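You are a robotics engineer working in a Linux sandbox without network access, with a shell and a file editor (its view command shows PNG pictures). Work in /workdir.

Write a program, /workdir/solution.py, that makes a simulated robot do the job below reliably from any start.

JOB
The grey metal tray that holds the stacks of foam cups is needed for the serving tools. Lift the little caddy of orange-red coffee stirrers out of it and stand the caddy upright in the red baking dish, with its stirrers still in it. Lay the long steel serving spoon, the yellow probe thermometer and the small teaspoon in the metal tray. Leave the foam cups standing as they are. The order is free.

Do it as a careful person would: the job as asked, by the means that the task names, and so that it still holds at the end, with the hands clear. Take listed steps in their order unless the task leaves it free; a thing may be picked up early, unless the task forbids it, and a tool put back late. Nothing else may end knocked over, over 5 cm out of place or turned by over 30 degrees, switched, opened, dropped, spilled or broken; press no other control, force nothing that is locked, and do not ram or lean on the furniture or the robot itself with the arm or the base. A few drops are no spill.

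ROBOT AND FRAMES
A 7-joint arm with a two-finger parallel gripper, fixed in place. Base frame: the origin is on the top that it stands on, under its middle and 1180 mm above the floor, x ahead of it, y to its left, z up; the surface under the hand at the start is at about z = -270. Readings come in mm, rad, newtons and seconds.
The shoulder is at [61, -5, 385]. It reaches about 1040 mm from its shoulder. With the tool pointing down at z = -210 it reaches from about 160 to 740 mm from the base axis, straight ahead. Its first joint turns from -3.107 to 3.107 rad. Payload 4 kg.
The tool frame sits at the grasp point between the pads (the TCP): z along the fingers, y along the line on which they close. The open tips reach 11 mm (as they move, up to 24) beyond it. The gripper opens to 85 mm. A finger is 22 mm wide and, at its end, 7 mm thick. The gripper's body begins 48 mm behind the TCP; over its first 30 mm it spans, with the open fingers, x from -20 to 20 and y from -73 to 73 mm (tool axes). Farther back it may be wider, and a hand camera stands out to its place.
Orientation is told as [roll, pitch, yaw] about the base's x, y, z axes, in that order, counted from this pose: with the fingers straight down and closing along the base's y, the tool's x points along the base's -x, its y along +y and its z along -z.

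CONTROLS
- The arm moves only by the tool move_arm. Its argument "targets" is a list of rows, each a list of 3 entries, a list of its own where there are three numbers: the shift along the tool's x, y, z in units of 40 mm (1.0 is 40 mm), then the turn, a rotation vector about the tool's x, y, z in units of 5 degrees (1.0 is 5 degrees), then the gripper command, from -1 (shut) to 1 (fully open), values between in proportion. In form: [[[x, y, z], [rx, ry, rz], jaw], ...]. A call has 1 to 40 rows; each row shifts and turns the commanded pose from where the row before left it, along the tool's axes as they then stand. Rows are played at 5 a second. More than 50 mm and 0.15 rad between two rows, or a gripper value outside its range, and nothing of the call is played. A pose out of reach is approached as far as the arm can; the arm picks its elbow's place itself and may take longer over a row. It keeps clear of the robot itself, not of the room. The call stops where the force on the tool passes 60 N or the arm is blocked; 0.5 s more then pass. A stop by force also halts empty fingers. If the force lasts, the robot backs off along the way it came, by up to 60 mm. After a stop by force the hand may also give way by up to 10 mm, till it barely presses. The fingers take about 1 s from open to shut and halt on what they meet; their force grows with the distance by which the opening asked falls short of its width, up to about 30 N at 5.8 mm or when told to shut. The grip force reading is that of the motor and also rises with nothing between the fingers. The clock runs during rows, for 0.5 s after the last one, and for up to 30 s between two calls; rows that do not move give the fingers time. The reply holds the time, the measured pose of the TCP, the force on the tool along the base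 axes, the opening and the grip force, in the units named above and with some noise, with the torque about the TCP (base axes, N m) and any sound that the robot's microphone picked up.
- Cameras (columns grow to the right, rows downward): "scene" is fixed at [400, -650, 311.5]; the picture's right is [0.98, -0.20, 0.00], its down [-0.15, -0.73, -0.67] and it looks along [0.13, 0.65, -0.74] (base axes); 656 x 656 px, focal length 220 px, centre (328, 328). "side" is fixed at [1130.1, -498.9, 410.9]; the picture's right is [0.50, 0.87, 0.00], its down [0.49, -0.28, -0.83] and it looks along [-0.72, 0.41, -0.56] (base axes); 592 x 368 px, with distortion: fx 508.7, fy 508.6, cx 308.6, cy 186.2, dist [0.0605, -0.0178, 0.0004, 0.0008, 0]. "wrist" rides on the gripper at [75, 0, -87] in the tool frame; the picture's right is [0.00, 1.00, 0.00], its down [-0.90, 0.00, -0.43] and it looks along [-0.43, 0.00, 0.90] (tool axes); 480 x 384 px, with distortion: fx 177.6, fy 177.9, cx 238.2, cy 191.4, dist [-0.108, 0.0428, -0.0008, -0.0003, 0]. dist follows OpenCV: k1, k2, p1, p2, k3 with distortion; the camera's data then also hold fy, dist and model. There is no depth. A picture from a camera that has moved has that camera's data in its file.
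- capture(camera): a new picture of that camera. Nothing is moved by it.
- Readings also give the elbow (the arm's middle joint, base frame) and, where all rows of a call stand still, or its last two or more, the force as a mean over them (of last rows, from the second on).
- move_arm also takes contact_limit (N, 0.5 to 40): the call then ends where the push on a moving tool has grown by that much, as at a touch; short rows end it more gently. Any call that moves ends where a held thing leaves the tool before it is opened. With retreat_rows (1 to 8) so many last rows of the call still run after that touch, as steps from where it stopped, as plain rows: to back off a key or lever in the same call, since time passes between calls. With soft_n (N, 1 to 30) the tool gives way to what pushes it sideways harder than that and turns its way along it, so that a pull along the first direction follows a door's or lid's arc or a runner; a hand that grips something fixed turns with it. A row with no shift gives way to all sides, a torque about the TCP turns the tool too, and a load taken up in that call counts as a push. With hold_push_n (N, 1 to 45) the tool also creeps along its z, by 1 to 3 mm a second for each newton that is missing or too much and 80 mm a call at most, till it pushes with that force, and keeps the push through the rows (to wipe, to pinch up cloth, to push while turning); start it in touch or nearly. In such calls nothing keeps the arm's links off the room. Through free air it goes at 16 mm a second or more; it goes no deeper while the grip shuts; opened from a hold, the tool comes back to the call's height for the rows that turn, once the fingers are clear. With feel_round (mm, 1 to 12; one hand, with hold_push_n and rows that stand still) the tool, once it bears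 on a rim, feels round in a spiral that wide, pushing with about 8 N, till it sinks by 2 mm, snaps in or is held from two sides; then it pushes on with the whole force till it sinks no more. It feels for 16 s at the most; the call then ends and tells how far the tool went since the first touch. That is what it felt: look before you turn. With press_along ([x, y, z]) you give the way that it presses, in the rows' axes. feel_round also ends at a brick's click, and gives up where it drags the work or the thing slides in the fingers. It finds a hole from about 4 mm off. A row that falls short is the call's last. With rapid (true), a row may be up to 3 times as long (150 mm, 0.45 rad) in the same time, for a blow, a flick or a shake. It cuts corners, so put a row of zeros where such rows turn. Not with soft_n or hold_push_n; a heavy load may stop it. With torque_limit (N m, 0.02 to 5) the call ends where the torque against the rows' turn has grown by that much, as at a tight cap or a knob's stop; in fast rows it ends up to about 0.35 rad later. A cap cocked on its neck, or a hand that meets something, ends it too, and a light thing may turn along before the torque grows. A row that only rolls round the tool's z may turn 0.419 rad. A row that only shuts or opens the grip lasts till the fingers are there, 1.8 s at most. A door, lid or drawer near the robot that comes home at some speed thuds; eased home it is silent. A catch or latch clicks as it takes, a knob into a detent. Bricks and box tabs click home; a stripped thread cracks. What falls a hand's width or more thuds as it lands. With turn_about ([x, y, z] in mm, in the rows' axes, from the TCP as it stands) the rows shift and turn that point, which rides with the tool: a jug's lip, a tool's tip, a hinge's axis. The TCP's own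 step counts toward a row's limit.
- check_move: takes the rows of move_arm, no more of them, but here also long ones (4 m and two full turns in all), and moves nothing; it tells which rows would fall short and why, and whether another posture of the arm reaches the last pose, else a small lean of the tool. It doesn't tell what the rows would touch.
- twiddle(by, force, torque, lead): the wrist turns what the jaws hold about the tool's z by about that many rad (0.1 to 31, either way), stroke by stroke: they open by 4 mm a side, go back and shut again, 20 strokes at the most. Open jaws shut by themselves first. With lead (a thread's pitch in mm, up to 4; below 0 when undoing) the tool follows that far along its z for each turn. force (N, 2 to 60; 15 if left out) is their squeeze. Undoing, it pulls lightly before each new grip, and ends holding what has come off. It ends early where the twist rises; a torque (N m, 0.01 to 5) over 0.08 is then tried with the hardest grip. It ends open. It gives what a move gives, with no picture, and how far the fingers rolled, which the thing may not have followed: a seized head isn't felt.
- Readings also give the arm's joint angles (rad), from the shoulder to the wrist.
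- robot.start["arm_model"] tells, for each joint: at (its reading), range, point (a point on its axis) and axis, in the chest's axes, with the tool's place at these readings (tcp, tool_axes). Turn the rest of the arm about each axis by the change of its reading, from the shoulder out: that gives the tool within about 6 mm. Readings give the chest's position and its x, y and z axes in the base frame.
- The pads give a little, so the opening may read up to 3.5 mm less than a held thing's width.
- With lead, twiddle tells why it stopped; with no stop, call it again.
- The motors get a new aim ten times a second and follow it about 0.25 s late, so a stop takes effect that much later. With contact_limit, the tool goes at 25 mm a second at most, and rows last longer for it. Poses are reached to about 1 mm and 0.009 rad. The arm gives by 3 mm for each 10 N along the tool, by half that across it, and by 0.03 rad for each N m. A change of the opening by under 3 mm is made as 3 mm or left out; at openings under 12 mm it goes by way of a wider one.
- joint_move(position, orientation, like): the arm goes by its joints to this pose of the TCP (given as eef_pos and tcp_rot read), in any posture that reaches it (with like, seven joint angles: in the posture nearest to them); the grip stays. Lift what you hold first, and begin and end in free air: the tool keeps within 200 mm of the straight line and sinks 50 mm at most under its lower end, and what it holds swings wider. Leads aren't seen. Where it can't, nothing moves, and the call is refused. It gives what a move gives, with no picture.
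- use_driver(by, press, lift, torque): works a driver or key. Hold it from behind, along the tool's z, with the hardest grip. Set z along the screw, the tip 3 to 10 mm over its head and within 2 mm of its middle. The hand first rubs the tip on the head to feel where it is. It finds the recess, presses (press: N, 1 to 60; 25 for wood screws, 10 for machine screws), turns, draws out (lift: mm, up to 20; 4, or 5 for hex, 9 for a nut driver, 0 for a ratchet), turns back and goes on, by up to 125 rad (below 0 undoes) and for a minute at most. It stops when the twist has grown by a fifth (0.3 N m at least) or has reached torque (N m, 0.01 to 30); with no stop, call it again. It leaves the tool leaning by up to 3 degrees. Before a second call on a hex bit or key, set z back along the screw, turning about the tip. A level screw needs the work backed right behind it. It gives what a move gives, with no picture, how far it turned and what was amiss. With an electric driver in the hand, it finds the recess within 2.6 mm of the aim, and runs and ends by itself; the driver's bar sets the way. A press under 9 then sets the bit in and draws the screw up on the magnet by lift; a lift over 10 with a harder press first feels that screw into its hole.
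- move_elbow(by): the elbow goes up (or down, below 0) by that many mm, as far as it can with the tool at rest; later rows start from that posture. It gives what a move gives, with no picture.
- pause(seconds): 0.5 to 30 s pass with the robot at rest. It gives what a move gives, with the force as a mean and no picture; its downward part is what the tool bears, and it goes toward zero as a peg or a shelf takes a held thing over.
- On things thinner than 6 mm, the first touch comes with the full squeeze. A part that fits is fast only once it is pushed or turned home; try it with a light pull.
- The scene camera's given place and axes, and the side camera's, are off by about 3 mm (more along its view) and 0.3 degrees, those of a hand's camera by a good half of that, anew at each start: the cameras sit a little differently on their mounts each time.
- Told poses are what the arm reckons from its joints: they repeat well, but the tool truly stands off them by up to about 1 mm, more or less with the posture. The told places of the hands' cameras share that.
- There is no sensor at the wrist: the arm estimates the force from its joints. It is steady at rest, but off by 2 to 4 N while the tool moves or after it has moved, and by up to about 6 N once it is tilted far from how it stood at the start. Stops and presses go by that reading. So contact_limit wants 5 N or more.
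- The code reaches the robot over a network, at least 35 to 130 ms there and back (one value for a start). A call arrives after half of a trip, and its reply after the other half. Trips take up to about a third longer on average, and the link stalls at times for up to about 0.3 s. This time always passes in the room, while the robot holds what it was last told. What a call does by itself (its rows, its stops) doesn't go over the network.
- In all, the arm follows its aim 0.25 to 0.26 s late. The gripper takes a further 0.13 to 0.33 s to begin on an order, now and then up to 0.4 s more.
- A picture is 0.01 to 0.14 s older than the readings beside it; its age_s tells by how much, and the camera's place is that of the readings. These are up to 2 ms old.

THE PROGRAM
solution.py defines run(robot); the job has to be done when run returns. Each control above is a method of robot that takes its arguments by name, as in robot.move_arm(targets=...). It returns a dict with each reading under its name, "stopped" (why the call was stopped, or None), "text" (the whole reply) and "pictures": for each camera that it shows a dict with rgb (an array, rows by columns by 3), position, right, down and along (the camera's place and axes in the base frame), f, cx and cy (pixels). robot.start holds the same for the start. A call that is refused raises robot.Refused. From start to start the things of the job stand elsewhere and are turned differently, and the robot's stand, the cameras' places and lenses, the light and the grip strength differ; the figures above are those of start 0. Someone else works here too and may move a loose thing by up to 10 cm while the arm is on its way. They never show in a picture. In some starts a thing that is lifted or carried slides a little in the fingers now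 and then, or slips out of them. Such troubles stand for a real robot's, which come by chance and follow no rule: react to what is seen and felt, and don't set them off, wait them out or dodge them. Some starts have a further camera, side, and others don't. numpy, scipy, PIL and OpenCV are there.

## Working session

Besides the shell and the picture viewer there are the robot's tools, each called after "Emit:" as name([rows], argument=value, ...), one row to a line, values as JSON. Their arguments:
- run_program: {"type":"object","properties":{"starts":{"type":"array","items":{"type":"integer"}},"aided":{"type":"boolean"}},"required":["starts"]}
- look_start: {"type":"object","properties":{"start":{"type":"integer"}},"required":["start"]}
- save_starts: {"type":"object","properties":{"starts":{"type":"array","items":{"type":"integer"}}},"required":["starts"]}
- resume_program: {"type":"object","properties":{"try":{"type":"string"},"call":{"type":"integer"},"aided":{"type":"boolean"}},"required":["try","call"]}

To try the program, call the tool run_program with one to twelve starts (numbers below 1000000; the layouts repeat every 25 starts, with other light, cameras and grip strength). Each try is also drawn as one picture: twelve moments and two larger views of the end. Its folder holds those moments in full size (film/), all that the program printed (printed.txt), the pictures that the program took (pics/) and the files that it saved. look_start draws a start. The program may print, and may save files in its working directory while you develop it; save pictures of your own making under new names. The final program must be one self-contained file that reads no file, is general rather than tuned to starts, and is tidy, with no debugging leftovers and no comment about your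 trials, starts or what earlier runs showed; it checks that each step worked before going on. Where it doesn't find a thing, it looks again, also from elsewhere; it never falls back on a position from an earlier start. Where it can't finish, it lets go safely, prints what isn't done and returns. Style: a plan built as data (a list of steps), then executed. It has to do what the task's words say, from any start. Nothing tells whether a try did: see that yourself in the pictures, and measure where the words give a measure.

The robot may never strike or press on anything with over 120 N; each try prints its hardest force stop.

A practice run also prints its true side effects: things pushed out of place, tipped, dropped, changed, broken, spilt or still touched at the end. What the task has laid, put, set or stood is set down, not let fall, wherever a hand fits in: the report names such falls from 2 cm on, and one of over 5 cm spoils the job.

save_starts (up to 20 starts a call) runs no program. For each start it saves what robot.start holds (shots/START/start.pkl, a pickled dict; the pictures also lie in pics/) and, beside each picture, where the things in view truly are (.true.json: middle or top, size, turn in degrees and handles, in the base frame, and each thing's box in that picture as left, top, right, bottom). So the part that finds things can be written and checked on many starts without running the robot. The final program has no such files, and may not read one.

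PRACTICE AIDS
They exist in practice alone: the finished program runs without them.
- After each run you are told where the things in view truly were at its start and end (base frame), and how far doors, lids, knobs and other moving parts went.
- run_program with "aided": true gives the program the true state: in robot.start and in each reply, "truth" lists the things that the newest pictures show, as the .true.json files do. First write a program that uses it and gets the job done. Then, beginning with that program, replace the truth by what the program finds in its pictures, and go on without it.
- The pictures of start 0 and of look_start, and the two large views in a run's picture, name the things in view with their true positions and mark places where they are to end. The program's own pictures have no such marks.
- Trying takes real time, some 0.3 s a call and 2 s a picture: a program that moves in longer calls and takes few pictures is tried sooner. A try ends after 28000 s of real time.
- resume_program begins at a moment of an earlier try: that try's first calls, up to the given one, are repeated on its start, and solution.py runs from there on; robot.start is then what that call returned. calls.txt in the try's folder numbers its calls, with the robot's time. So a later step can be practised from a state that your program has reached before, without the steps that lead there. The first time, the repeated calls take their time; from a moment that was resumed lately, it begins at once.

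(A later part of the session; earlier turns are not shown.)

Emit:
run_program(starts=[35,39,53,55], aided=true)

```text
start 35: the program ran to its end; ended at 809 s after 413 calls; force stops 0; side effects: foam cup was pushed out of place; foam cup was pushed out of place; foam cup was pushed out of place; foam cup was pushed out of place; foam cup was pushed out of place; cup tray was pushed out of place; picture: runs/010_start35/film.png
truly, at the start (base frame, mm): stirrer caddy middle [560.0, 616.0, 27.0], turned 135.0 degrees; dish top [307.0, 256.0, 5.0], turned 104.0 degrees; serving spoon middle [-26.0, 334.0, 11.0], turned 23.0 degrees; galvanised cup tray top [635.0, 595.0, 3.0], turned 135.0 degrees; probe thermometer middle [422.0, 826.0, 10.0], turned -5.0 degrees; teaspoon middle [201.0, 635.0, 7.0], turned 159.0 degrees; dotted succulent pot middle [799.0, 333.0, 370.0], turned 148.0 degrees; baking dish middle [307.0, 256.0, 29.0], turned 104.0 degrees
truly, at the end (base frame, mm): stirrer caddy middle [306.0, 253.0, 28.0], turned 104.0 degrees; dish top [307.0, 256.0, 5.0], turned 104.0 degrees; serving spoon middle [13.0, 285.0, 11.0], turned 55.0 degrees; galvanised cup tray top [599.0, 540.0, 3.0], turned 145.0 degrees; probe thermometer middle [433.0, 570.0, 10.0], turned 55.0 degrees; teaspoon middle [169.0, 596.0, 7.0], turned 110.0 degrees; coffee stirrer middle [320.0, 232.0, 43.0], turned 104.0 degrees; coffee stirrer middle [317.0, 244.0, 43.0], turned 104.0 degrees; coffee stirrer middle [314.0, 255.0, 43.0], turned 104.0 degrees; coffee stirrer middle [311.0, 267.0, 43.0], turned 104.0 degrees; coffee stirrer middle [308.0, 279.0, 43.0], turned 104.0 degrees; baking dish middle [307.0, 256.0, 29.0], turned 104.0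 degrees
truly, parts that move: tea towel drawer slides from 0 (shut) to 400 (open) mm: 0 at the start, 0 to 0 on the way, 0 at the end; serving spoon drawer slides from 0 (shut) to 400 (open) mm: 0 at the start, 0 to 0 on the way, 0 at the end; probe thermometer on button slides from 0 (shut) to 4 (open) mm: -0 at the start, -0 to -0 on the way, -0 at the end; spoon drawer slides from 0 (shut) to 400 (open) mm: 0 at the start, 0 to 0 on the way, 0 at the end
[63] serving spoon: the serving spoon is out of reach
[65] serving spoon: the serving spoon is out of reach
[67] serving spoon: the serving spoon is out of reach
[68] serving spoon: the serving spoon is out of reach
[69] serving spoon: the serving spoon is out of reach
[70] serving spoon: the serving spoon is out of reach
[71] serving spoon: the serving spoon is out of reach
[72] serving spoon: the serving spoon is out of reach
[73] serving spoon: the serving spoon is out of reach
[74] serving spoon: the serving spoon is out of reach
[75] serving spoon: the serving spoon is out of reach
[413] Not done: lay the serving spoon in the tray (the serving spoon is not in the metal tray)
Not done: lay the thermometer in the tray (the probe thermometer is not in the metal tray)
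Not done: lay the teaspoon in the tray (the teaspoon is not in the metal tray)
bad 1 calls 413 sim 809 cpu 146

start 39: the program ran to its end; ended at 2114 s after 1271 calls; force stops 1, the hardest at 60 N; side effects: foam cup broken; foam cup broken; foam cup broken; foam cup broken; foam cup was pushed out of place; foam cup was pushed out of place; picture: runs/010_start39/film.png
truly, at the start (base frame, mm): stirrer caddy middle [317.0, -501.0, -243.0], turned -178.0 degrees; dish top [399.0, 18.0, -265.0], turned 9.0 degrees; serving spoon middle [301.0, 323.0, -259.0], turned -108.0 degrees; galvanised cup tray top [384.0, -460.0, -267.0], turned -178.0 degrees; probe thermometer middle [622.0, -242.0, -260.0], turned 92.0 degrees; teaspoon middle [695.0, -271.0, -263.0], turned 73.0 degrees; foam cup middle [379.0, -325.0, -24.0], turned -178.0 degrees; foam cup middle [463.0, -312.0, 42.0], turned -178.0 degrees; foam cup middle [379.0, -325.0, -40.0], turned -178.0 degrees; foam cup middle [463.0, -312.0, 25.0], turned -178.0 degrees; foam cup middle [463.0, -312.0, 9.0], turned -178.0 degrees; foam cup middle [379.0, -325.0, -57.0], turned -178.0 degrees; foam cup middle [463.0, -312.0, -8.0], turned -178.0 degrees; foam cup middle [379.0, -325.0, -73.0], turned -178.0 degrees; foam cup middle [463.0, -312.0, -24.0], turned -178.0 degrees; foam cup middle [463.0, -312.0, -41.0], turned -178.0 degrees
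truly, at the end (base frame, mm): stirrer caddy middle [440.0, 203.0, -242.0], turned 171.0 degrees; dish top [439.0, 195.0, -265.0], turned -8.0 degrees; serving spoon middle [321.0, -424.0, -255.0], turned 83.0 degrees; galvanised cup tray top [430.0, -404.0, -267.0], turned 177.0 degrees; probe thermometer middle [505.0, -357.0, -256.0], turned 100.0 degrees; teaspoon middle [370.0, -375.0, -256.0], turned 129.0 degrees; coffee stirrer middle [426.0, 214.0, -227.0], turned 166.0 degrees; coffee stirrer middle [436.0, 212.0, -227.0], turned 166.0 degrees; coffee stirrer middle [446.0, 210.0, -227.0], turned 166.0 degrees; coffee stirrer middle [456.0, 209.0, -227.0], turned 166.0 degrees; coffee stirrer middle [467.0, 207.0, -227.0], turned 166.0 degrees; baking dish middle [439.0, 195.0, -241.0], turned -8.0 degrees
truly, parts that move: probe thermometer on button slides from 0 (shut) to 4 (open) mm: -0 at the start, -0 to -0 on the way, -0 at the end
[55] stirrer caddy: the fingers did not come down beside the stirrer caddy
[63] stirrer caddy: the fingers did not come down beside the stirrer caddy
[77] stirrer caddy: the fingers did not come down beside the stirrer caddy
[96] stirrer caddy: the fingers did not come down beside the stirrer caddy
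[110] stirrer caddy: the fingers did not come down beside the stirrer caddy
[188] serving spoon: the arm fell short of a pose
[188] setting the serving spoon down here: there is no clear way for the hand
[222] probe thermometer: stopped in row 2: the force on the tool passed its limit at 60 N (the readings are from after the stop); the commanded pose is now the measured one
[258] teaspoon: the teaspoon is no longer where it was
[378] teaspoon: the teaspoon is not in sight
[465] teaspoon: the teaspoon is not in sight
[555] teaspoon: the teaspoon is not in sight
[640] teaspoon: the teaspoon is not in sight
[728] teaspoon: the teaspoon is not in sight
[815] teaspoon: the teaspoon is not in sight
[905] teaspoon: the teaspoon is not in sight
[997] teaspoon: the teaspoon is not in sight
[1086] teaspoon: the teaspoon is not in sight
[1174] teaspoon: the teaspoon is not in sight
[1264] teaspoon: the teaspoon is not in sight
[1271] Not done: lay the teaspoon in the tray (the teaspoon is not in the metal tray)
bad 144 calls 1271 sim 2114 cpu 435

start 53: the program ran to its end; ended at 295 s after 160 calls; force stops 0; side effects: none; picture: runs/010_start53/film.png
truly, at the start (base frame, mm): stirrer caddy middle [390.0, -331.0, -243.0], turned 0.0 degrees; dish top [592.0, 3.0, -265.0], turned -2.0 degrees; serving spoon middle [491.0, 351.0, -259.0], turned 33.0 degrees; galvanised cup tray top [322.0, -370.0, -267.0], turned 0.0 degrees; probe thermometer middle [628.0, -487.0, -260.0], turned 90.0 degrees; teaspoon middle [592.0, -296.0, -263.0], turned 58.0 degrees; foam cup middle [238.0, -515.0, 42.0], turned 0.0 degrees; foam cup middle [323.0, -505.0, -24.0], turned 0.0 degrees; foam cup middle [238.0, -515.0, 25.0], turned 0.0 degrees; foam cup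 middle [323.0, -505.0, -40.0], turned 0.0 degrees; foam cup middle [238.0, -515.0, 9.0], turned 0.0 degrees; foam cup middle [238.0, -515.0, -8.0], turned 0.0 degrees; foam cup middle [323.0, -505.0, -57.0], turned 0.0 degrees; foam cup middle [238.0, -515.0, -24.0], turned 0.0 degrees; foam cup middle [323.0, -505.0, -73.0], turned 0.0 degrees; foam cup middle [238.0, -515.0, -41.0], turned 0.0 degrees
truly, at the end (base frame, mm): stirrer caddy middle [589.0, 1.0, -242.0], turned 13.0 degrees; dish top [592.0, 3.0, -265.0], turned -2.0 degrees; serving spoon middle [254.0, -321.0, -255.0], turned -78.0 degrees; galvanised cup tray top [322.0, -370.0, -267.0], turned 0.0 degrees; probe thermometer middle [380.0, -328.0, -256.0], turned 89.0 degrees; teaspoon middle [302.0, -264.0, -259.0], turned -92.0 degrees; coffee stirrer middle [579.0, -10.0, -227.0], turned 13.0 degrees; coffee stirrer middle [568.0, -13.0, -227.0], turned 13.0 degrees; coffee stirrer middle [591.0, -7.0, -227.0], turned 13.0 degrees; coffee stirrer middle [603.0, -5.0, -227.0], turned 13.0 degrees; coffee stirrer middle [614.0, -2.0, -227.0], turned 13.0 degrees; baking dish middle [592.0, 3.0, -241.0], turned -2.0 degrees
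truly, parts that move: probe thermometer on button slides from 0 (shut) to 4 (open) mm: -0 at the start, -0 to -0 on the way, -0 at the end; tea towel drawer slides from 0 (shut) to 400 (open) mm: 0 at the start, 0 to 0 on the way, 0 at the end; spoon drawer slides from 0 (shut) to 400 (open) mm: 0 at the start, 0 to 0 on the way, 0 at the end; serving spoon drawer slides from 0 (shut) to 400 (open) mm: 0 at the start, 0 to 0 on the way, 0 at the end
[160] The job is done.
bad 0 calls 160 sim 295 cpu 56

start 55: the program ran to its end; ended at 299 s after 163 calls; force stops 0; side effects: none; picture: runs/010_start55/film.png
truly, at the start (base frame, mm): stirrer caddy middle [390.0, -281.0, -243.0], turned 0.0 degrees; dish top [452.0, 48.0, -265.0], turned -176.0 degrees; serving spoon middle [529.0, 305.0, -259.0], turned 27.0 degrees; galvanised cup tray top [322.0, -320.0, -267.0], turned 0.0 degrees; probe thermometer middle [534.0, -328.0, -260.0], turned 65.0 degrees; teaspoon middle [682.0, -264.0, -263.0], turned 98.0 degrees; baking dish middle [452.0, 48.0, -241.0], turned -176.0 degrees
truly, at the end (base frame, mm): stirrer caddy middle [450.0, 50.0, -242.0], turned 20.0 degrees; dish top [452.0, 48.0, -265.0], turned -176.0 degrees; serving spoon middle [254.0, -270.0, -255.0], turned -79.0 degrees; galvanised cup tray top [322.0, -320.0, -267.0], turned 0.0 degrees; probe thermometer middle [382.0, -275.0, -256.0], turned 89.0 degrees; teaspoon middle [303.0, -241.0, -259.0], turned 104.0 degrees; coffee stirrer middle [441.0, 37.0, -227.0], turned 20.0 degrees; coffee stirrer middle [430.0, 33.0, -227.0], turned 20.0 degrees; coffee stirrer middle [452.0, 41.0, -227.0], turned 20.0 degrees; coffee stirrer middle [464.0, 45.0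, -227.0], turned 20.0 degrees; coffee stirrer middle [475.0, 49.0, -227.0], turned 20.0 degrees; baking dish middle [452.0, 48.0, -241.0], turned -176.0 degrees
truly, parts that move: probe thermometer on button slides from 0 (shut) to 4 (open) mm: -0 at the start, -0 to -0 on the way, -0 at the end; tea towel drawer slides from 0 (shut) to 400 (open) mm: 0 at the start, 0 to 0 on the way, 0 at the end; serving spoon drawer slides from 0 (shut) to 400 (open) mm: 0 at the start, 0 to 0 on the way, 0 at the end; spoon drawer slides from 0 (shut) to 400 (open) mm: 0 at the start, 0 to 0 on the way, 0 at the end
[128] teaspoon: the teaspoon is no longer where it was
[163] The job is done.
bad 0 calls 163 sim 298 cpu 60
```

```bash
cd /workdir; ls dev runs; wc -l dev/*.py; cat dev/build.sh dev/mk.sh
```

```text
dev:
a_geom.py
b_things.py
base.py
build.sh
c_vision.py
cam.py
d_plan.py
data.py
e1.py
e2.py
e_robot.py
ev.py
explore1.py
explore2.py
explore3.py
f_job.py
harness.py
mk.sh
mont.py
objview.py
p0.py
prep.py
sol.py
t1.py
t2.py
t3.py
t4.py
t5.py
t6.py
t7.py
t8.py
t9.py
v1.py
v2.py
v3.py
v4.py
viz.py
x1.py

runs:
003_start0
004_start0
005_start0
006_start1
006_start10
006_start13
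006_start16
006_start19
006_start20
006_start21
006_start22
006_start29
006_start4
007_start0
008_start26
008_start29
008_start32
008_start35
008_start38
008_start39
008_start41
008_start44
008_start46
008_start49
009_start0
010_start35
010_start39
010_start53
010_start55
   135 dev/a_geom.py
   155 dev/b_things.py
    27 dev/base.py
   386 dev/c_vision.py
    35 dev/cam.py
   280 dev/d_plan.py
    21 dev/data.py
    42 dev/e1.py
    21 dev/e2.py
    96 dev/e_robot.py
    23 dev/ev.py
    46 dev/explore1.py
    71 dev/explore2.py
    41 dev/explore3.py
   236 dev/f_job.py
    97 dev/harness.py
    12 dev/mont.py
    22 dev/objview.py
    59 dev/p0.py
     8 dev/prep.py
  1288 dev/sol.py
    22 dev/t1.py
    12 dev/t2.py
    14 dev/t3.py
    17 dev/t4.py
    10 dev/t5.py
     8 dev/t6.py
    13 dev/t7.py
     7 dev/t8.py
    27 dev/t9.py
    15 dev/v1.py
    18 dev/v2.py
    14 dev/v3.py
    17 dev/v4.py
    17 dev/viz.py
    43 dev/x1.py
  3355 total
#!/bin/sh
cd /workdir/dev; cat a_geom.py b_things.py c_vision.py $(ls d_plan.py e_robot.py f_job.py 2>/dev/null) > sol.py
#!/bin/sh
# mk.sh True|False : solution.py = program + dev harness (crutch on/off)
cd /workdir/dev; sh build.sh; (cat sol.py; sed "s/__CRUTCH__/$1/" harness.py) > ../solution.py; python3 -c "import ast;ast.parse(open('../solution.py').read())"
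```

```bash
cd /workdir/dev; cat a_geom.py b_things.py
```

```text
"""Move the stirrer caddy from the cup tray into the baking dish and lay three utensils in the tray.

Lengths are in mm and angles in rad. A place is (x, y, yaw) on the counter, in the base frame.
A pose is (x, y, z, heading, lean, roll) of the TCP: heading is the way that the hand's camera side
faces, lean tips the fingers toward that side, and roll tips them along the line on which they close.
"""
import itertools
from dataclasses import dataclass
from functools import lru_cache

import cv2
import numpy as np
from scipy.ndimage import distance_transform_edt, gaussian_filter1d
from scipy.spatial.transform import Rotation

UP = np.array([0., 0., 1., 0., 0., 0.])


class Trouble(Exception):
    """A step did not go as planned."""


# ---------------------------------------------------------------- geometry

def wrap(angle):
    return (angle + np.pi) % (2 * np.pi) - np.pi


def ramp(value, low, high):
    return np.clip((value - low) / (high - low), 0, 1)


def unit(angle):
    return np.stack([np.cos(angle), np.sin(angle)], -1)


def combos(*ranges):
    return np.array(list(itertools.product(*ranges)), float)


def turned(xy, angle):
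    c, s = np.cos(angle), np.sin(angle)
    return np.stack([c * xy[..., 0] - s * xy[..., 1], s * xy[..., 0] + c * xy[..., 1]], -1)


def placed(place, points, level=0.):
    """Rows (x, y, z, ...) given in a thing's frame, as they lie with the thing at one or many places."""
    place = np.asarray(place, float)[..., None, :]
    out = np.array(np.broadcast_to(points, place.shape[:-2] + points.shape))
    out[..., :2] = turned(points[:, :2], place[..., 2]) + place[..., :2]
    out[..., 2] += level
    return out


def compose(place, inner):
    """The place of something that stands at `inner` in the frame of `place`."""
    place, inner = np.asarray(place, float), np.asarray(inner, float)
    xy = place[..., :2] + turned(inner[..., :2], place[..., 2])
    return np.concatenate([xy, place[..., 2:] + inner[..., 2:]], -1)


def relative(place, xy):
    return turned(xy - place[:2], -place[2])


def tool_axes(pose):
    return Rotation.from_euler("ZYX", pose[..., 3:] * [1, -1, 1]).as_matrix() * [1, -1, -1]


def beads(start, end, radius):
    """Balls (x, y, z, radius) that fill a rod."""
    count = int(np.ceil(np.linalg.norm(np.subtract(end, start)) / (1.2 * radius))) + 1
    return np.column_stack([np.linspace(start, end, count), np.full(count, float(radius))])


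def block(x, y, half_x, half_y, top, bottom=-50., corner=0., margin=3., yaw=0.):
    """An upright obstacle with rounded corners, and the margin to keep from it."""
    return np.array([[x, y, yaw, half_x, half_y, corner, bottom, top, margin]], float)


def walls(half_x, half_y, thick, top):
    return np.vstack([block(s * (half_x - thick / 2), 0, thick / 2, half_y, top, margin=1) for s in (-1, 1)]
                     + [block(0, s * (half_y - thick / 2), half_x, thick / 2, top, margin=1) for s in (-1, 1)])


def blocks_at(place, blocks):
    return np.column_stack([compose(place, blocks[:, :3]), blocks[:, 3:]])


def gap(balls, blocks, level):
    """The least room, beyond the margins, between each set of balls and the blocks."""
    x, y, z, radius = np.moveaxis(balls.astype(np.float32), -1, 0)
    least = np.full(x.shape, 1e4, np.float32)
    for bx, by, yaw, half_x, half_y, corner, bottom, top, margin in blocks.astype(np.float32):
        c, s = np.cos(yaw), np.sin(yaw)
        u = np.abs(c * (x - bx) + s * (y - by)) - (half_x - corner)
        v = np.abs(c * (y - by) - s * (x - bx)) - (half_y - corner)
        flat = np.hypot(np.maximum(u, 0), np.maximum(v, 0)) + np.minimum(np.maximum(u, v), 0) - corner
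        high = np.maximum(z - np.float32(level + top), np.float32(level + bottom) - z)
        room = np.hypot(np.maximum(flat, 0), np.maximum(high, 0)) + np.minimum(np.maximum(flat, high), 0)
        least = np.minimum(least, room - margin)
    return (least - radius).min(-1)


# ---------------------------------------------------------------- the hand

FULL_OPEN = 85.
CAMERA_AT = np.array([75., 0., -87.])


def tip_reach(opening):
    """How far the fingertips reach beyond the TCP; they swing forward as they shut."""
    return np.sqrt(57.15 ** 2 - (opening / 2 - 5) ** 2) - 32.3


@lru_cache(maxsize=None)
def hand_balls(opening):
    tip, half = tip_reach(opening), opening / 2
    parts = [beads((0, -12, -76), (0, 12, -76), 31), beads((0, 0, -110), (0, 0, -310), 42),
             beads((45, 0, -110), (76, 0, -99), 29), beads((60, -24, -149), (60, 24, -149), 27),
             beads((-38, 0, -95), (-38, 0, -112), 26)]
    for side in (-1, 1):
        knuckle = (0, side * (half + 14), tip - 54)
        parts += [beads((x, side * (half + 3.5), tip - 4), (x, side * (half + 5), tip - 36), 5) for x in (-6.5, 6.5)]
        parts += [beads((0, side * (half + 9), tip - 42), knuckle, 13), beads(knuckle, (0, side * 54, -84), 17),
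                  beads((0, side * (half + 3), tip - 54), (0, side * 20, -72), 18)]
    return np.vstack(parts)


def carried(poses, balls):
    """Balls given in the tool's frame, as they lie at each of the poses."""
    centres = poses[:, None, :3] + balls[:, :3] @ tool_axes(poses).transpose(0, 2, 1)
    return np.concatenate([centres, np.broadcast_to(balls[:, 3:], centres.shape[:2] + (1,))], -1)


# ---------------------------------------------------------------- the things

def outline(points, depth=10., side=0, hole=False, closed=True, spacing=6.):
    """Probes (x, y, z, outward x, outward y, depth, side) along a counter-clockwise line.

    depth is how far the thing's colour goes on inside the line. With side 1 a probe counts only where
    the wall under it faces the camera, with -1 only where it does not.
    """
    points = np.column_stack([points, np.broadcast_to(depth, len(points))]).astype(float)
    if closed:
        points = np.vstack([points, points[:1]])
    run = np.r_[0, np.cumsum(np.linalg.norm(np.diff(points[:, :2], axis=0), axis=1))]
    knots = np.linspace(0, run[-1], max(2, round(run[-1] / spacing)) + 1)
    line = np.column_stack([np.interp(knots, run, column) for column in points.T])
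    middle, step = (line[1:] + line[:-1]) / 2, np.diff(line[:, :2], axis=0)
    outward = step[:, ::-1] * [1, -1] / np.linalg.norm(step, axis=1)[:, None] * (-1 if hole else 1)
    return np.column_stack([middle[:, :3], outward, middle[:, 3], np.full(len(middle), side)])


def rounded(half_x, half_y, corner, z, x=0., y=0.):
    quarters = [(1, 1), (-1, 1), (-1, -1), (1, -1)]
    ring = np.vstack([np.multiply(sign, (half_x - corner, half_y - corner))
                      + corner * unit((k + np.linspace(0, 1, 5)) * np.pi / 2) for k, sign in enumerate(quarters)])
    return np.column_stack([ring + (x, y), np.full(len(ring), z)])


def split(probes, key):
    return [probes[key(probes) == value] for value in np.unique(key(probes))]


def spoon_marks(kind, profile, neck, spacing):
    """The marks of a spoon's handle and bowl, from rows of (x, half width, height)."""
    profile = np.array(profile, float)
    ring = np.vstack([profile * [1, -1, 1], profile[::-1]])
    probes = outline(ring, depth=np.minimum(np.abs(ring[:, 1]), 3 + 0.12 * np.abs(ring[:, 1])), spacing=spacing)
    probes[:, :2] += probes[:, 3:5] * GROW
    probes[:, 5] += GROW
    return tuple((kind, part) for part in split(probes, lambda p: 2 * (p[:, 0] > neck) + (p[:, 1] > 0)))
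GROW = 3.


@dataclass(frozen=True)
class Grip:
    """Where a thing may be taken, in its own frame."""
    at: tuple          # choices of the spot along its x, the best first
    across: float      # the heading of the hand; half a turn more will also do
    width: float
    opening: float
    tips: float        # height of the fingertips over the thing's foot
    lean: float
    roll: float


@dataclass(frozen=True, eq=False)
class Thing:
    name: str
    marks: tuple       # the parts that show it: a kind of shade, and probes along its border
    blur: float        # how coarsely it may be looked for
    faint: float       # the least score of a glimpse of it
    sure: float        # the least score of a full sight of it
    blocks: np.ndarray
    balls: np.ndarray = None
    grips: tuple = ()
    floor: tuple = None  # of a container: half length, half width and height
    rim: float = None

    @property
    def radius(self):
        return max(np.hypot(probes[:, 0], probes[:, 1]).max() for _, probes in self.marks)

    def apart(self, places, other):
        """How far the thing has to move between two places."""
        step = places - other
        return np.hypot(step[..., 0], step[..., 1]) + np.abs(wrap(step[..., 2])) * self.radius / 2


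CUP_STACKS = [(-84, -145, 357), (1, -135, 291), (86, -135, 209)]

TRAY = Thing(
    "metal tray",
    tuple(("grey", probes) for probes in split(outline(rounded(135, 210, 14, 28), depth=7, side=-1, spacing=10),
                                               lambda probes: np.abs(probes[:, 3]) > 0.7)),
    blur=12, faint=0.1, sure=0.16, floor=(120, 195, 3), rim=30,
    blocks=np.vstack([walls(135, 210, 12, 30), block(0, 220, 52, 12, 51), block(0, -220, 52, 12, 51)]
                     + [block(x, y, 40, 40, top, corner=40, margin=10) for x, y, top in CUP_STACKS]))

DISH = Thing(
    "baking dish",
    (("red", np.vstack([outline(rounded(125, 85, 30, 56), side=-1, spacing=10),
                        outline(rounded(114, 74, 24, 0), side=1, spacing=10)])),),
    blur=12, faint=0.15, sure=0.3, floor=(100, 62, 5), rim=58,
    blocks=np.vstack([walls(125, 85, 14, 58), block(137, 0, 13, 33, 56, 42), block(-137, 0, 13, 33, 56, 42)]))

CADDY = Thing(
    "stirrer caddy",
    (("orange", outline([(-29, -14, 46), (-29, -31, 72), (29, -31, 72), (29, -14, 46)], depth=4,
                        closed=False, spacing=4)),
     ("steel", np.vstack([outline([(33, -16, 45), (33, 16, 45), (-33, 16, 45), (-33, -16, 45)], depth=1.2,
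                                  closed=False, hole=True, spacing=4),
                          outline([(35, -18, 45), (35, 18, 45), (-35, 18, 45), (-35, -18, 45)], depth=1.2,
                                  closed=False, side=-1, spacing=4)]))),
    blur=5, faint=0.07, sure=0.27,
    blocks=np.vstack([block(0, 0, 35, 18, 46), block(0, -23, 30, 10, 74, margin=0)]),
    balls=np.vstack([beads((-26, y, z), (26, y, z), 11) for y, z in [(-9, 11), (9, 11), (9, 36), (-9, 36), (-24, 62)]]),
    grips=(Grip((0,), np.pi / 2, 70, FULL_OPEN, 22, 0.6, 0), Grip((0,), 0, 36, FULL_OPEN, 25, 0.6, 0)))

SERVING_SPOON = Thing(
    "serving spoon",
    spoon_marks("busy", [(-134, 4, 3), (-128, 8, 3), (-80, 7.5, 5), (0, 5.5, 14), (50, 5, 20), (58, 14, 20),
                         (70, 24, 20), (88, 28.5, 19), (106, 26, 18), (122, 17, 17), (134, 3, 16)], 52, 6),
    blur=7, faint=0.11, sure=0.35,
    blocks=np.vstack([block(-41, 0, 93, 8, 21), block(93, 0, 41, 29, 22, corner=24)]),
    balls=np.vstack([beads((-127, 0, 7), (50, 0, 14), 8), beads((64, 0, 12), (123, 0, 12), 12)]
                    + [beads((78, y, 12), (106, y, 12), 12) for y in (-16, 16)]),
    grips=(Grip((15, -10, -35), 0, 11, 38, 1, 0.9, 0.26),))

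THERMOMETER = Thing(
    "probe thermometer",
    (("yellow", np.vstack([outline(rounded(50, 19, 6, 19, 60), depth=5, side=-1, spacing=5),
                           outline(rounded(50, 19, 6, 1, 60), depth=5, side=1, spacing=5)])),
     ("yellow", np.vstack([outline(rounded(22.5, 10, 1, 20, 50.5), depth=4, hole=True, spacing=5),
                           outline(rounded(8, 8, 8, 26, 90), depth=4, hole=True, spacing=3)]))),
    blur=6, faint=0.17, sure=0.45,
    blocks=np.vstack([block(60, 0, 50, 19, 20), block(90, 0, 9, 9, 33, corner=9, margin=6), block(-50, 0, 60, 2, 12)]),
    balls=np.vstack([beads((-106, 0, 10), (10, 0, 10), 5), beads((90, 0, 24), (90, 0, 24), 9)]
                    + [beads((19, y, 10), (101, y, 10), 10) for y in (-10, 10)]),
    grips=(Grip((48, 30), 0, 38, 62, 1.5, 0.9, 0.2),))

TEASPOON = Thing(
    "teaspoon",
    spoon_marks("busy", [(-70, 2.5, 2), (-66, 4.5, 2), (-40, 4.2, 3), (0, 3.2, 9), (21, 2.8, 13), (26, 7, 13),
                         (33, 12.5, 13), (44, 14.5, 12), (55, 13, 11), (64, 8, 11), (70, 2, 10)], 22, 3.5),
    blur=5, faint=0.07, sure=0.4,
    blocks=np.vstack([block(-24, 0, 46, 5, 14), block(46, 0, 24, 15, 14, corner=12)]),
    balls=np.vstack([beads((-66, 0, 5), (22, 0, 9), 5), beads((36, 0, 12), (58, 0, 12), 13)]),
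    grips=(Grip((0, -12), 0, 6.4, 30, 1, 0.9, 0.22),))

WOODEN_SPOON = Thing(
    "wooden spoon",
    spoon_marks("brown", [(-149, 5, 7), (66, 5.5, 7), (76, 14, 7), (92, 20, 7), (109, 22, 7), (126, 20, 7),
                          (141, 13, 7), (149, 3, 7)], 68, 8),
    blur=8, faint=0.2, sure=0.4,
    blocks=np.vstack([block(-40, 0, 109, 6, 14), block(109, 0, 40, 22, 14, corner=20)]))

UTENSILS = (SERVING_SPOON, THERMOMETER, TEASPOON)

TILE = 108
COUNTER_DEPTH = 583.   # from the joint at the foot of the bar's wall to the front edge
STRIP_HEIGHT = 160.    # of the wooden strip on that wall
BAR = np.vstack([block(-192, 0, 200, 4000, 272, margin=6), block(-180, 0, 200, 4000, 272, 140),
                 block(-202, 0, 200, 4000, 475, margin=6)])
STAND = np.vstack([block(14, 45, 108, 176, 102, 45), block(0, 0, 115, 115, 50, corner=115),
                   block(-45, 170, 42, 42, 1200, corner=42), block(60, 0, 50, 50, 330, corner=50)])
```

```bash
cd /workdir/dev; cat c_vision.py
```

```text
# ---------------------------------------------------------------- pictures

class View:
    """A picture, balanced to the white of the tiles, with its camera."""

    def __init__(self, picture, hiding=None):
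        self.place = np.array(picture["position"], float)
        self.axes = np.array([picture[key] for key in ("right", "down", "along")], float)
        self.lens = np.array([[picture["f"], 0, picture["cx"]], [0, picture.get("fy", picture["f"]), picture["cy"]],
                              [0, 0, 1]], float)
        self.dist = np.array(picture.get("dist", np.zeros(5)), float)
        rgb = np.asarray(picture["rgb"], np.float32)
        self.free = np.ones(rgb.shape[:2], np.float32) if hiding is None else self.not_hidden(rgb.shape, hiding)
        pixels = rgb[self.free > 0]
        whiteness = pixels.min(1)
        low, high = np.percentile(whiteness, [70, 92])
        self.rgb = rgb / np.maximum(np.median(pixels[(whiteness >= low) & (whiteness <= high)], 0), 1)

    def not_hidden(self, shape, balls):
        pixels = np.stack(np.meshgrid(np.arange(1., shape[1], 3), np.arange(1., shape[0], 3)), -1)
        flat = cv2.undistortPoints(pixels.reshape(-1, 1, 2), self.lens, self.dist).reshape(-1, 2)
        rays = np.column_stack([flat, np.ones(len(flat))])
        rays /= np.linalg.norm(rays, axis=1)[:, None]
        centres = (balls[:, :3] - self.place) @ self.axes.T
        tangent = (centres ** 2).sum(1) - (balls[:, 3] + 2) ** 2
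        apart = tangent > 30 ** 2
        hidden = (rays @ centres[apart].T > np.sqrt(tangent[apart])).any(1).reshape(pixels.shape[:2])
        return 1 - cv2.resize(hidden.astype(np.float32), shape[1::-1], interpolation=cv2.INTER_NEAREST)

    def sample(self, points):
        """The colours seen at a 2-D array of points, and which of the points are in view."""
        seen = ((points - self.place) @ self.axes.T).astype(np.float32)
        depth = np.maximum(seen[..., 2], 1e-3)
        x, y = np.clip(seen[..., 0] / depth, -3, 3), np.clip(seen[..., 1] / depth, -3, 3)
        r2 = x * x + y * y
        k1, k2, p1, p2, k3 = self.dist
        scale = 1 + r2 * (k1 + r2 * (k2 + r2 * k3))
        u = (x * scale + 2 * p1 * x * y + p2 * (r2 + 2 * x * x)) * self.lens[0, 0] + self.lens[0, 2]
        v = (y * scale + p1 * (r2 + 2 * y * y) + 2 * p2 * x * y) * self.lens[1, 1] + self.lens[1, 2]
        u, v = np.where((r2 < 4.6) & (depth > 1), u, -9).astype(np.float32), v.astype(np.float32)
        return (cv2.remap(self.rgb, u, v, cv2.INTER_LINEAR, borderMode=cv2.BORDER_REPLICATE),
                cv2.remap(self.free, u, v, cv2.INTER_LINEAR) > 0.99)


class Patch:
    """A level rectangle onto which pictures are laid, as if seen from straight above."""

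    def __init__(self, place, half, cell, z):
        self.place, self.cell, self.z = np.array(place, float), cell, z
        self.middle = np.round(np.broadcast_to(half, 2) / cell).astype(int)
        spots = np.stack(np.meshgrid(*[np.arange(-n, n + 1) * cell for n in self.middle]), -1)
        self.points = np.dstack([turned(spots, place[2]) + place[:2], np.full(spots.shape[:2], z)])

    def cells(self, points, eye=None):
        """Where points fall on the patch, seen from above or from an eye."""
        xy = points[..., :2]
        if eye is not None:
            xy = eye[:2] + (xy - eye[:2]) / np.maximum((eye[2] - points[..., 2:3]) / (eye[2] - self.z), 0.15)
        return (relative(self.place, xy) / self.cell + self.middle).astype(np.float32)

    def covered(self, blocks, level, eye=None):
        """The cells that the blocks cover or hide from the eye."""
        mask = np.zeros(self.points.shape[:2], np.uint8)
        for x, y, yaw, half_x, half_y, corner, bottom, top, _ in blocks:
            ring = np.vstack([rounded(half_x, half_y, corner, z) for z in (max(bottom, 0), top)])
            corners = self.cells(placed((x, y, yaw), ring, level), eye)
            cv2.fillConvexPoly(mask, cv2.convexHull(corners.astype(np.int32)), 1)
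        return mask > 0


def shade(kind, rgb):
    """How well the colours on a patch fit a kind of surface, from 0 to 1."""
    red, green, blue = np.moveaxis(rgb, -1, 0)
    bright = rgb.max(-1) + 0.04
    if kind == "red":
        return ramp((red - green - np.abs(green - blue)) / bright, 0.2, 0.42)
    if kind == "orange":
        return ramp(red - 1.2 * green, 0.05, 0.7)
    if kind == "yellow":
        return ramp((green - blue - np.abs(red - green)) / bright, 0.15, 0.38)
    if kind == "brown":
        return ramp((red - blue) / bright, 0.2, 0.38) * ramp((green - blue) / bright, 0.04, 0.1)
    if kind == "grey":
        return ramp(-np.log(bright), -0.2, 1.3) * ramp(red - blue, 0.2, 0.12)
    return ramp(rgb.min(-1), 0.25, 0.95)


def busyness(rgb, seen, cell, counts=1.):
    """How much fine contrast a patch has, from 0 to 1; counts tells where that along x and along y counts."""
    smooth = cv2.GaussianBlur(np.log(rgb + P['off']), (0, 0), P['sig'] / cell)
    slopes = np.dstack([np.abs(cv2.Scharr(smooth, -1, *order)).max(-1) for order in ((1, 0), (0, 1))]) / (32 * cell)
    slope = cv2.dilate(np.linalg.norm(slopes * counts, axis=-1), disc(P['rad'], cell))
    return ramp(slope - P['med'] * np.median(slope[seen]), 0, P['top'])


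P = dict(off=0.15, sig=1., rad=1.6, med=1.3, top=0.08, grow=5, joint=8, eps=0.1, shrink=0.25, last=0.8, tether=0.008)


def disc(radius, cell):
    return cv2.getStructuringElement(cv2.MORPH_ELLIPSE, (2 * max(round(radius / cell), 1) + 1,) * 2)


def agreed(parts):
    """One score from those of a thing's parts: it is high only where all of them are."""
    return np.prod([np.maximum(part, 0) + P['eps'] for part in parts], 0) ** (1 / len(parts)) - P['eps']


def merged(layers):
    """The weighted mean of (values, weights) layers, and the sum of the weights."""
    weight = sum(weights for _, weights in layers)
    return sum(values * weights for values, weights in layers) / (weight + 1e-6), weight


def overlaid(views, patch, kind):
    samples = [view.sample(patch.points) for view in views]
    return [(shade(kind, rgb), seen.astype(np.float32)) for rgb, seen in samples]


class Scene:
    """What is known of the counter and the things on it."""

    def __init__(self):
        self.level = None       # height of the counter
        self.doubt = 9.         # how far that may be off
        self.counter = None     # its frame: at the foot of the wall, with x toward the front edge
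        self.places = {}

    def obstacles(self, *without):
        stand = STAND + [0, 0, 0, 0, 0, 0, -self.level, -self.level, 0]
        things = [blocks_at(place, thing.blocks) for thing, place in self.places.items() if thing not in without]
        return np.vstack([blocks_at(self.counter, BAR), stand] + things)

    def on_counter(self, xy, inset=0.):
        across = relative(self.counter, xy)[..., 0]
        return (across > inset) & (across < COUNTER_DEPTH - inset)

    def container_at(self, points):
        for container, place in self.places.items():
            if container.floor and (np.abs(relative(place, points[..., :2])) < np.add(container.floor[:2], 6)).all():
                return container
        return None

    def container_of(self, thing):
        return self.container_at(placed(self.places[thing], thing.balls))

    def foot(self, thing, place=None):
        """The height on which a thing stands, at its own place or another."""
        container = None if thing.floor else self.container_at(self.places[thing] if place is None else place)
        return self.level + (container.floor[2] if container else 0)

    def touched(self, rise):
        """Take note that the counter was felt so much higher than thought."""
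        self.level, self.doubt = self.level + rise, 4.
        return rise

    def find_level(self, views, around):
        """The counter's height: that at which the views agree on a red patch of the dish's size."""
        best = (0., None)
        for z in around[2] - np.arange(200., 950., 15.):
            patch = Patch((*around[:2], 0), 900, 12, z)
            mean, seen = merged(overlaid(views, patch, "red"))
            red = (mean * seen / (seen + 1)) ** 2
            blob = cv2.GaussianBlur(red, (0, 0), 4) - cv2.GaussianBlur(red, (0, 0), 8)
            if blob.max() > best[0]:
                best = (blob.max(), patch.points.reshape(-1, 3)[blob.argmax()])
        if best[1] is None:
            return False
        self.level = best[1][2] - 35
        self.places[DISH] = self.find(DISH, views, best[1][:2], 80)[0]
        return self.settle_level(views)

    def settle_level(self, views):
        self.places[DISH], score, rise = self.fit(DISH, views, self.places[DISH], with_height=True)
        self.level += rise
        return score > DISH.sure

    def find_counter(self, views):
        """The counter's frame, from its front edge over the brown floor and the strip on its wall."""
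        centre = self.places[DISH][:2]
        top, strip = (Patch((*centre, 0), 800, 5, self.level + z) for z in (0, STRIP_HEIGHT))
        spots = (top.points[..., :2] - centre).reshape(-1, 2)
        layers = overlaid(views, top, "brown")
        maps = ((np.max([values * seen for values, seen in layers], 0) + merged(layers)[0]) / 2,
                merged(overlaid(views, strip, "brown"))[0])
        depth = round(COUNTER_DEPTH / 2)

        def best_offset(yaw):
            bins = np.round(spots @ unit(yaw) / 2).astype(int) + 600
            floor, wood = (np.r_[0, np.cumsum(np.bincount(bins, values.ravel(), 1200))] for values in maps)
            wall = np.arange(600 - depth, 600)

            def band(sums, start, end):
                return (sums[wall + end] - sums[wall + start]) / (end - start)

            score = (band(floor, depth, depth + 8) - band(floor, depth - 8, depth) + band(floor, depth, depth + 40)
                     - band(floor, 20, depth) - band(floor, -40, 0)
                     + band(wood, 4, 14) - (band(wood, -21, -6) + band(wood, 24, 39)) / 2)
            return score.max(), yaw, (wall[score.argmax()] - 600.5) * 2

        _, yaw, _ = max(best_offset(yaw) for yaw in np.radians(np.arange(0, 360, 2)))
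        _, yaw, offset = max(best_offset(yaw + turn) for turn in np.radians(np.arange(-2, 2.1, 0.2)))
        self.counter = np.r_[unit(yaw) * (offset + centre @ unit(yaw)), wrap(yaw)]

    @property
    def middle(self):
        """The middle of the counter's depth, abreast of the dish."""
        return compose(self.counter, (COUNTER_DEPTH / 2, relative(self.counter, self.places[DISH][:2])[1], 0))

    def find_joints(self, views):
        """Set the counter's frame exactly, on a crossing of the joints between its tiles."""
        patch = Patch(self.middle, (COUNTER_DEPTH / 2 - 25, 600), 2, self.level)
        busy, weight = merged([(busyness(rgb, weight > 0, patch.cell), weight)
                               for _, rgb, weight in self.samples(views, patch, self.obstacles())])

        def crossing(frame):
            bins = np.round(relative(frame, patch.points[..., :2])).astype(int).reshape(-1, 2).T % TILE
            combs = [np.divide(*[gaussian_filter1d(np.bincount(row, values.ravel(), TILE), 2, mode="wrap")
                                 for values in (busy * weight, weight + 1e-6)]) for row in bins]
            shift = (np.argmax(combs, 1) + TILE / 2) % TILE - TILE / 2
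            return np.max(combs, 1).sum(), tuple(compose(frame, (*shift, 0)))

        pivot = self.middle
        frames = [compose(pivot + (0, 0, turn), (-COUNTER_DEPTH / 2, 0, 0)) for turn in np.linspace(-0.02, 0.02, 21)]
        self.counter = np.array(max(map(crossing, frames))[1])

    def search(self, thing, views):
        """Look for a thing all over the counter; the score of what is found."""
        place, score = self.find(thing, views, self.middle[:2], (COUNTER_DEPTH / 2, 900))
        self.places.pop(thing, None)
        if score > thing.faint:
            self.places[thing] = place
        return score

    def update(self, thing, views):
        """Look for a thing near its last place; the score of what is found."""
        place, score = self.find(thing, views, self.places[thing][:2], 130)
        if score > 0.6 * thing.sure:
            self.places[thing] = place
        return score

    def still_there(self, thing, views):
        """Whether the views show a thing where it was. A container counts as there unless they show it elsewhere."""
        place, score, _ = self.fit(thing, views, self.places[thing], tether=P['tether'])
        if not thing.floor:
            return score > thing.faint and thing.apart(place, self.places[thing]) < 12
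        other, better = self.find(thing, views, place[:2], 110)
        return better < max(thing.sure, 1.5 * score) or np.hypot(*(other - self.places[thing])[:2]) < 20

    def samples(self, views, patch, hiding):
        """For each view that shows the patch: the view, its colours, and the weight of each cell."""
        for view in views:
            rgb, seen = view.sample(patch.points)
            if self.counter is not None:
                seen &= self.on_counter(patch.points[..., :2], -30) & ~patch.covered(hiding, self.level, view.place)
            seen = cv2.erode(seen.astype(np.uint8), disc(P['grow'], patch.cell)) > 0
            if seen.any():
                way = view.place - patch.points
                yield view, rgb, (seen * 300 ** 2 * way[..., 2] / np.linalg.norm(way, axis=-1) ** 3).astype(np.float32)

    def unlined(self, patch, eye):
        """Where contrast across and along the counter is not that of its joints, its edge or the floor."""
        ground = eye[:2] + (patch.points[..., :2] - eye[:2]) * (eye[2] - self.level) / (eye[2] - patch.z)
        ground = relative(self.counter, ground)
        free = np.abs((ground + TILE / 2) % TILE - TILE / 2) > P['joint'] + np.linalg.norm(patch.points - eye, axis=-1)[..., None] / 180
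        floors = [blocks_at(place, block(0, 0, *np.add(thing.floor[:2], 12), 3))[0]
                  for thing, place in self.places.items() if thing.floor]
        free |= patch.covered(floors, self.level, eye)[..., None]
        return free & (ground[..., :1] < COUNTER_DEPTH - np.array([14, 3]))

    def layers(self, thing, views, patch):
        """For each view of the patch: the view, the thing's shades, and the weight of each cell."""
        hiding = None if self.counter is None else self.obstacles(thing)
        if thing.floor and hiding is not None:
            hiding = hiding[hiding[:, 7] > 100]
        return [(view, {kind: busyness(rgb, weight > 0, patch.cell, self.unlined(patch, view.place))
                        if kind == "busy" else shade(kind, rgb) for kind in dict(thing.marks)}, weight)
                for view, rgb, weight in self.samples(views, patch, hiding)]

    def guesses(self, thing, views, around, half):
        """The likeliest places for a thing within a rectangle."""
        cell = thing.blur / 1.6
        height = np.mean([probes[:, 2].mean() for _, probes in thing.marks])
        patch = Patch((*around, 0 if self.counter is None else self.counter[2]), np.add(half, thing.radius), cell,
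                      self.level + height)
        layers = self.layers(thing, views, patch)
        if not layers:
            return []
        maps = {kind: merged([(shades[kind], weight) for _, shades, weight in layers])[0].astype(np.float32)
                for kind in dict(thing.marks)}
        if thing.floor:
            unseen = sum(weight for _, _, weight in layers) == 0
            nearest = tuple(distance_transform_edt(unseen, return_distances=False, return_indices=True))
            maps = {kind: values[nearest] for kind, values in maps.items()}
        size = int(thing.radius / cell) + 6
        peaks = []
        for yaw in np.arange(0, np.pi if thing.floor else 2 * np.pi, np.clip(thing.blur / thing.radius, 0.065, 0.13)):
            parts = []
            for kind, probes in thing.marks:
                stencil = np.zeros((2 * size + 1, 2 * size + 1), np.float32)
                for points, sign in zip(probe_pairs(probes, 1.3 * thing.blur), (1, -1)):
                    column, row = np.round(turned(points[:, :2], yaw) / cell + size).astype(int).T
                    np.add.at(stencil, (row, column), sign / len(points))
                parts.append(cv2.filter2D(maps[kind], -1, cv2.GaussianBlur(stencil, (0, 0), 0.7),
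                                          borderType=cv2.BORDER_REPLICATE))
            match = agreed(parts)
            for _ in range(2):
                _, score, _, (column, row) = cv2.minMaxLoc(match)
                peaks.append((score, np.r_[patch.points[row, column, :2], patch.place[2] + yaw]))
                cv2.circle(match, (column, row), size, 0, -1)
        guesses = []
        for _, place in sorted(peaks, key=lambda peak: -peak[0]):
            new = all(np.hypot(*(place - other)[:2]) > 4 * thing.blur or abs(wrap(place[2] - other[2])) > 0.4
                      for other in guesses)
            if new and len(guesses) < 7 and self.possible(thing, place):
                guesses.append(place)
        return [self.cups_first(views, place) for place in guesses] if thing is TRAY else guesses

    def possible(self, thing, place):
        """Whether a thing at that place would rest on the counter, clear of the wall."""
        if self.counter is None:
            return True
        border = np.vstack([placed(place, probes[:, :3]) for _, probes in thing.marks])
        return self.on_counter(border[:, :2].mean(0)) and relative(self.counter, border[:, :2])[:, 0].min() > -20

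    def cups_first(self, views, place):
        """Of a place for the tray and its half turn, the one that has the ribbed cups at the right end."""
        both = [place, place + (0, 0, np.pi)]
        if TRAY in self.places:
            return min(both, key=lambda place: abs(wrap(place[2] - self.places[TRAY][2])))
        patch = Patch(place, TRAY.floor[:2], 2, self.level + 5)
        busy, _ = merged([(busyness(rgb, weight > 0, patch.cell), weight)
                          for _, rgb, weight in self.samples(views, patch, [])] + [(0, 0 * patch.points[..., 0])])
        feet = np.vstack([block(x, y, 25, 25, 5, corner=25) for x, y, _ in CUP_STACKS])
        return max(both, key=lambda place: busy[patch.covered(blocks_at(place, feet), self.level)].mean())

    def find(self, thing, views, around, half):
        """The best place for a thing within a rectangle, and its score."""
        fits = [self.fit(thing, views, place)[:2] for place in self.guesses(thing, views, around, half)]
        return max(fits, key=lambda found: found[1], default=(np.r_[around, 0], 0.))

    def fit(self, thing, views, place, with_height=False, tether=0.):
        """Settle a thing's outline into the views: its place, its score, and how much higher it stands."""
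        yaw = 0 if self.counter is None else self.counter[2]
        foot = self.foot(thing, place)
        patch = Patch((*place[:2], yaw), thing.radius + 60, thing.blur / 5, foot + 10)
        layers = self.layers(thing, views, patch)
        state, score = np.r_[place, foot], 0.
        moves = combos(*[(-1, 0, 1)] * 3, (-1, 0, 1) if with_height else (0,)) * [1, 1, 1 / thing.radius, 1]
        for reach, step in thing.blur * np.array([(1.5, 1), (1.1, 0.5), (P['last'], 0.25), (P['last'], 0.1)]):
            for _ in range(6):
                tries = state + moves * step
                scores = self.scores(thing, layers, patch, tries, reach) - tether * thing.apart(tries[:, :3], place)
                if scores.max() <= scores[len(moves) // 2]:
                    break
                state = tries[scores.argmax()]
            score = scores.max()
        return np.r_[state[:2], wrap(state[2])], float(score), state[3] - foot

    def scores(self, thing, layers, patch, states, reach):
        """For states (x, y, yaw, foot): the contrast across the borders of the thing's parts."""
        parts = []
        for kind, probes in thing.marks:
            pairs = [placed(states[:, :3], points, states[:, 3:]) for points in probe_pairs(probes, reach)]
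            outward = np.tile(turned(probes[:, 3:5], states[0, 2]), (2, 1))
            sights = [(0, np.zeros(pairs[0].shape[:2]))]
            for view, shades, weights in layers:
                inner, outer = (patch.cells(points, view.place) for points in pairs)
                way = view.place - pairs[0][0]
                facing = np.sign((way[:, :2] * outward).sum(1) - 0.2 * way[:, 2])
                weight = np.minimum(*[cv2.remap(weights, at, None, cv2.INTER_NEAREST) for at in (inner, outer)])
                contrast = np.subtract(*[cv2.remap(shades[kind], at, None, cv2.INTER_LINEAR) for at in (inner, outer)])
                sights.append((contrast, weight * (facing * np.tile(probes[:, 6], 2) >= 0)))
            contrast, weight = merged(sights)
            shown = np.minimum(weight * (thing.blur / 2) ** 2, 1)
            parts.append((contrast * shown).mean(1) / (shown.mean(1) + P['shrink']))
        return agreed(parts)


def probe_pairs(probes, reach):
    """Points just inside and just outside an outline, at half of the reach and at all of it."""
    outward = np.column_stack([probes[:, 3:5], np.zeros(len(probes))])
    inner = [probes[:, :3] - outward * depth for depth in (np.minimum(reach / 2, probes[:, 5:6]), probes[:, 5:6])]
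    outer = [probes[:, :3] + outward * reach * part for part in (0.5, 1)]
    return np.vstack(inner), np.vstack(outer)
```

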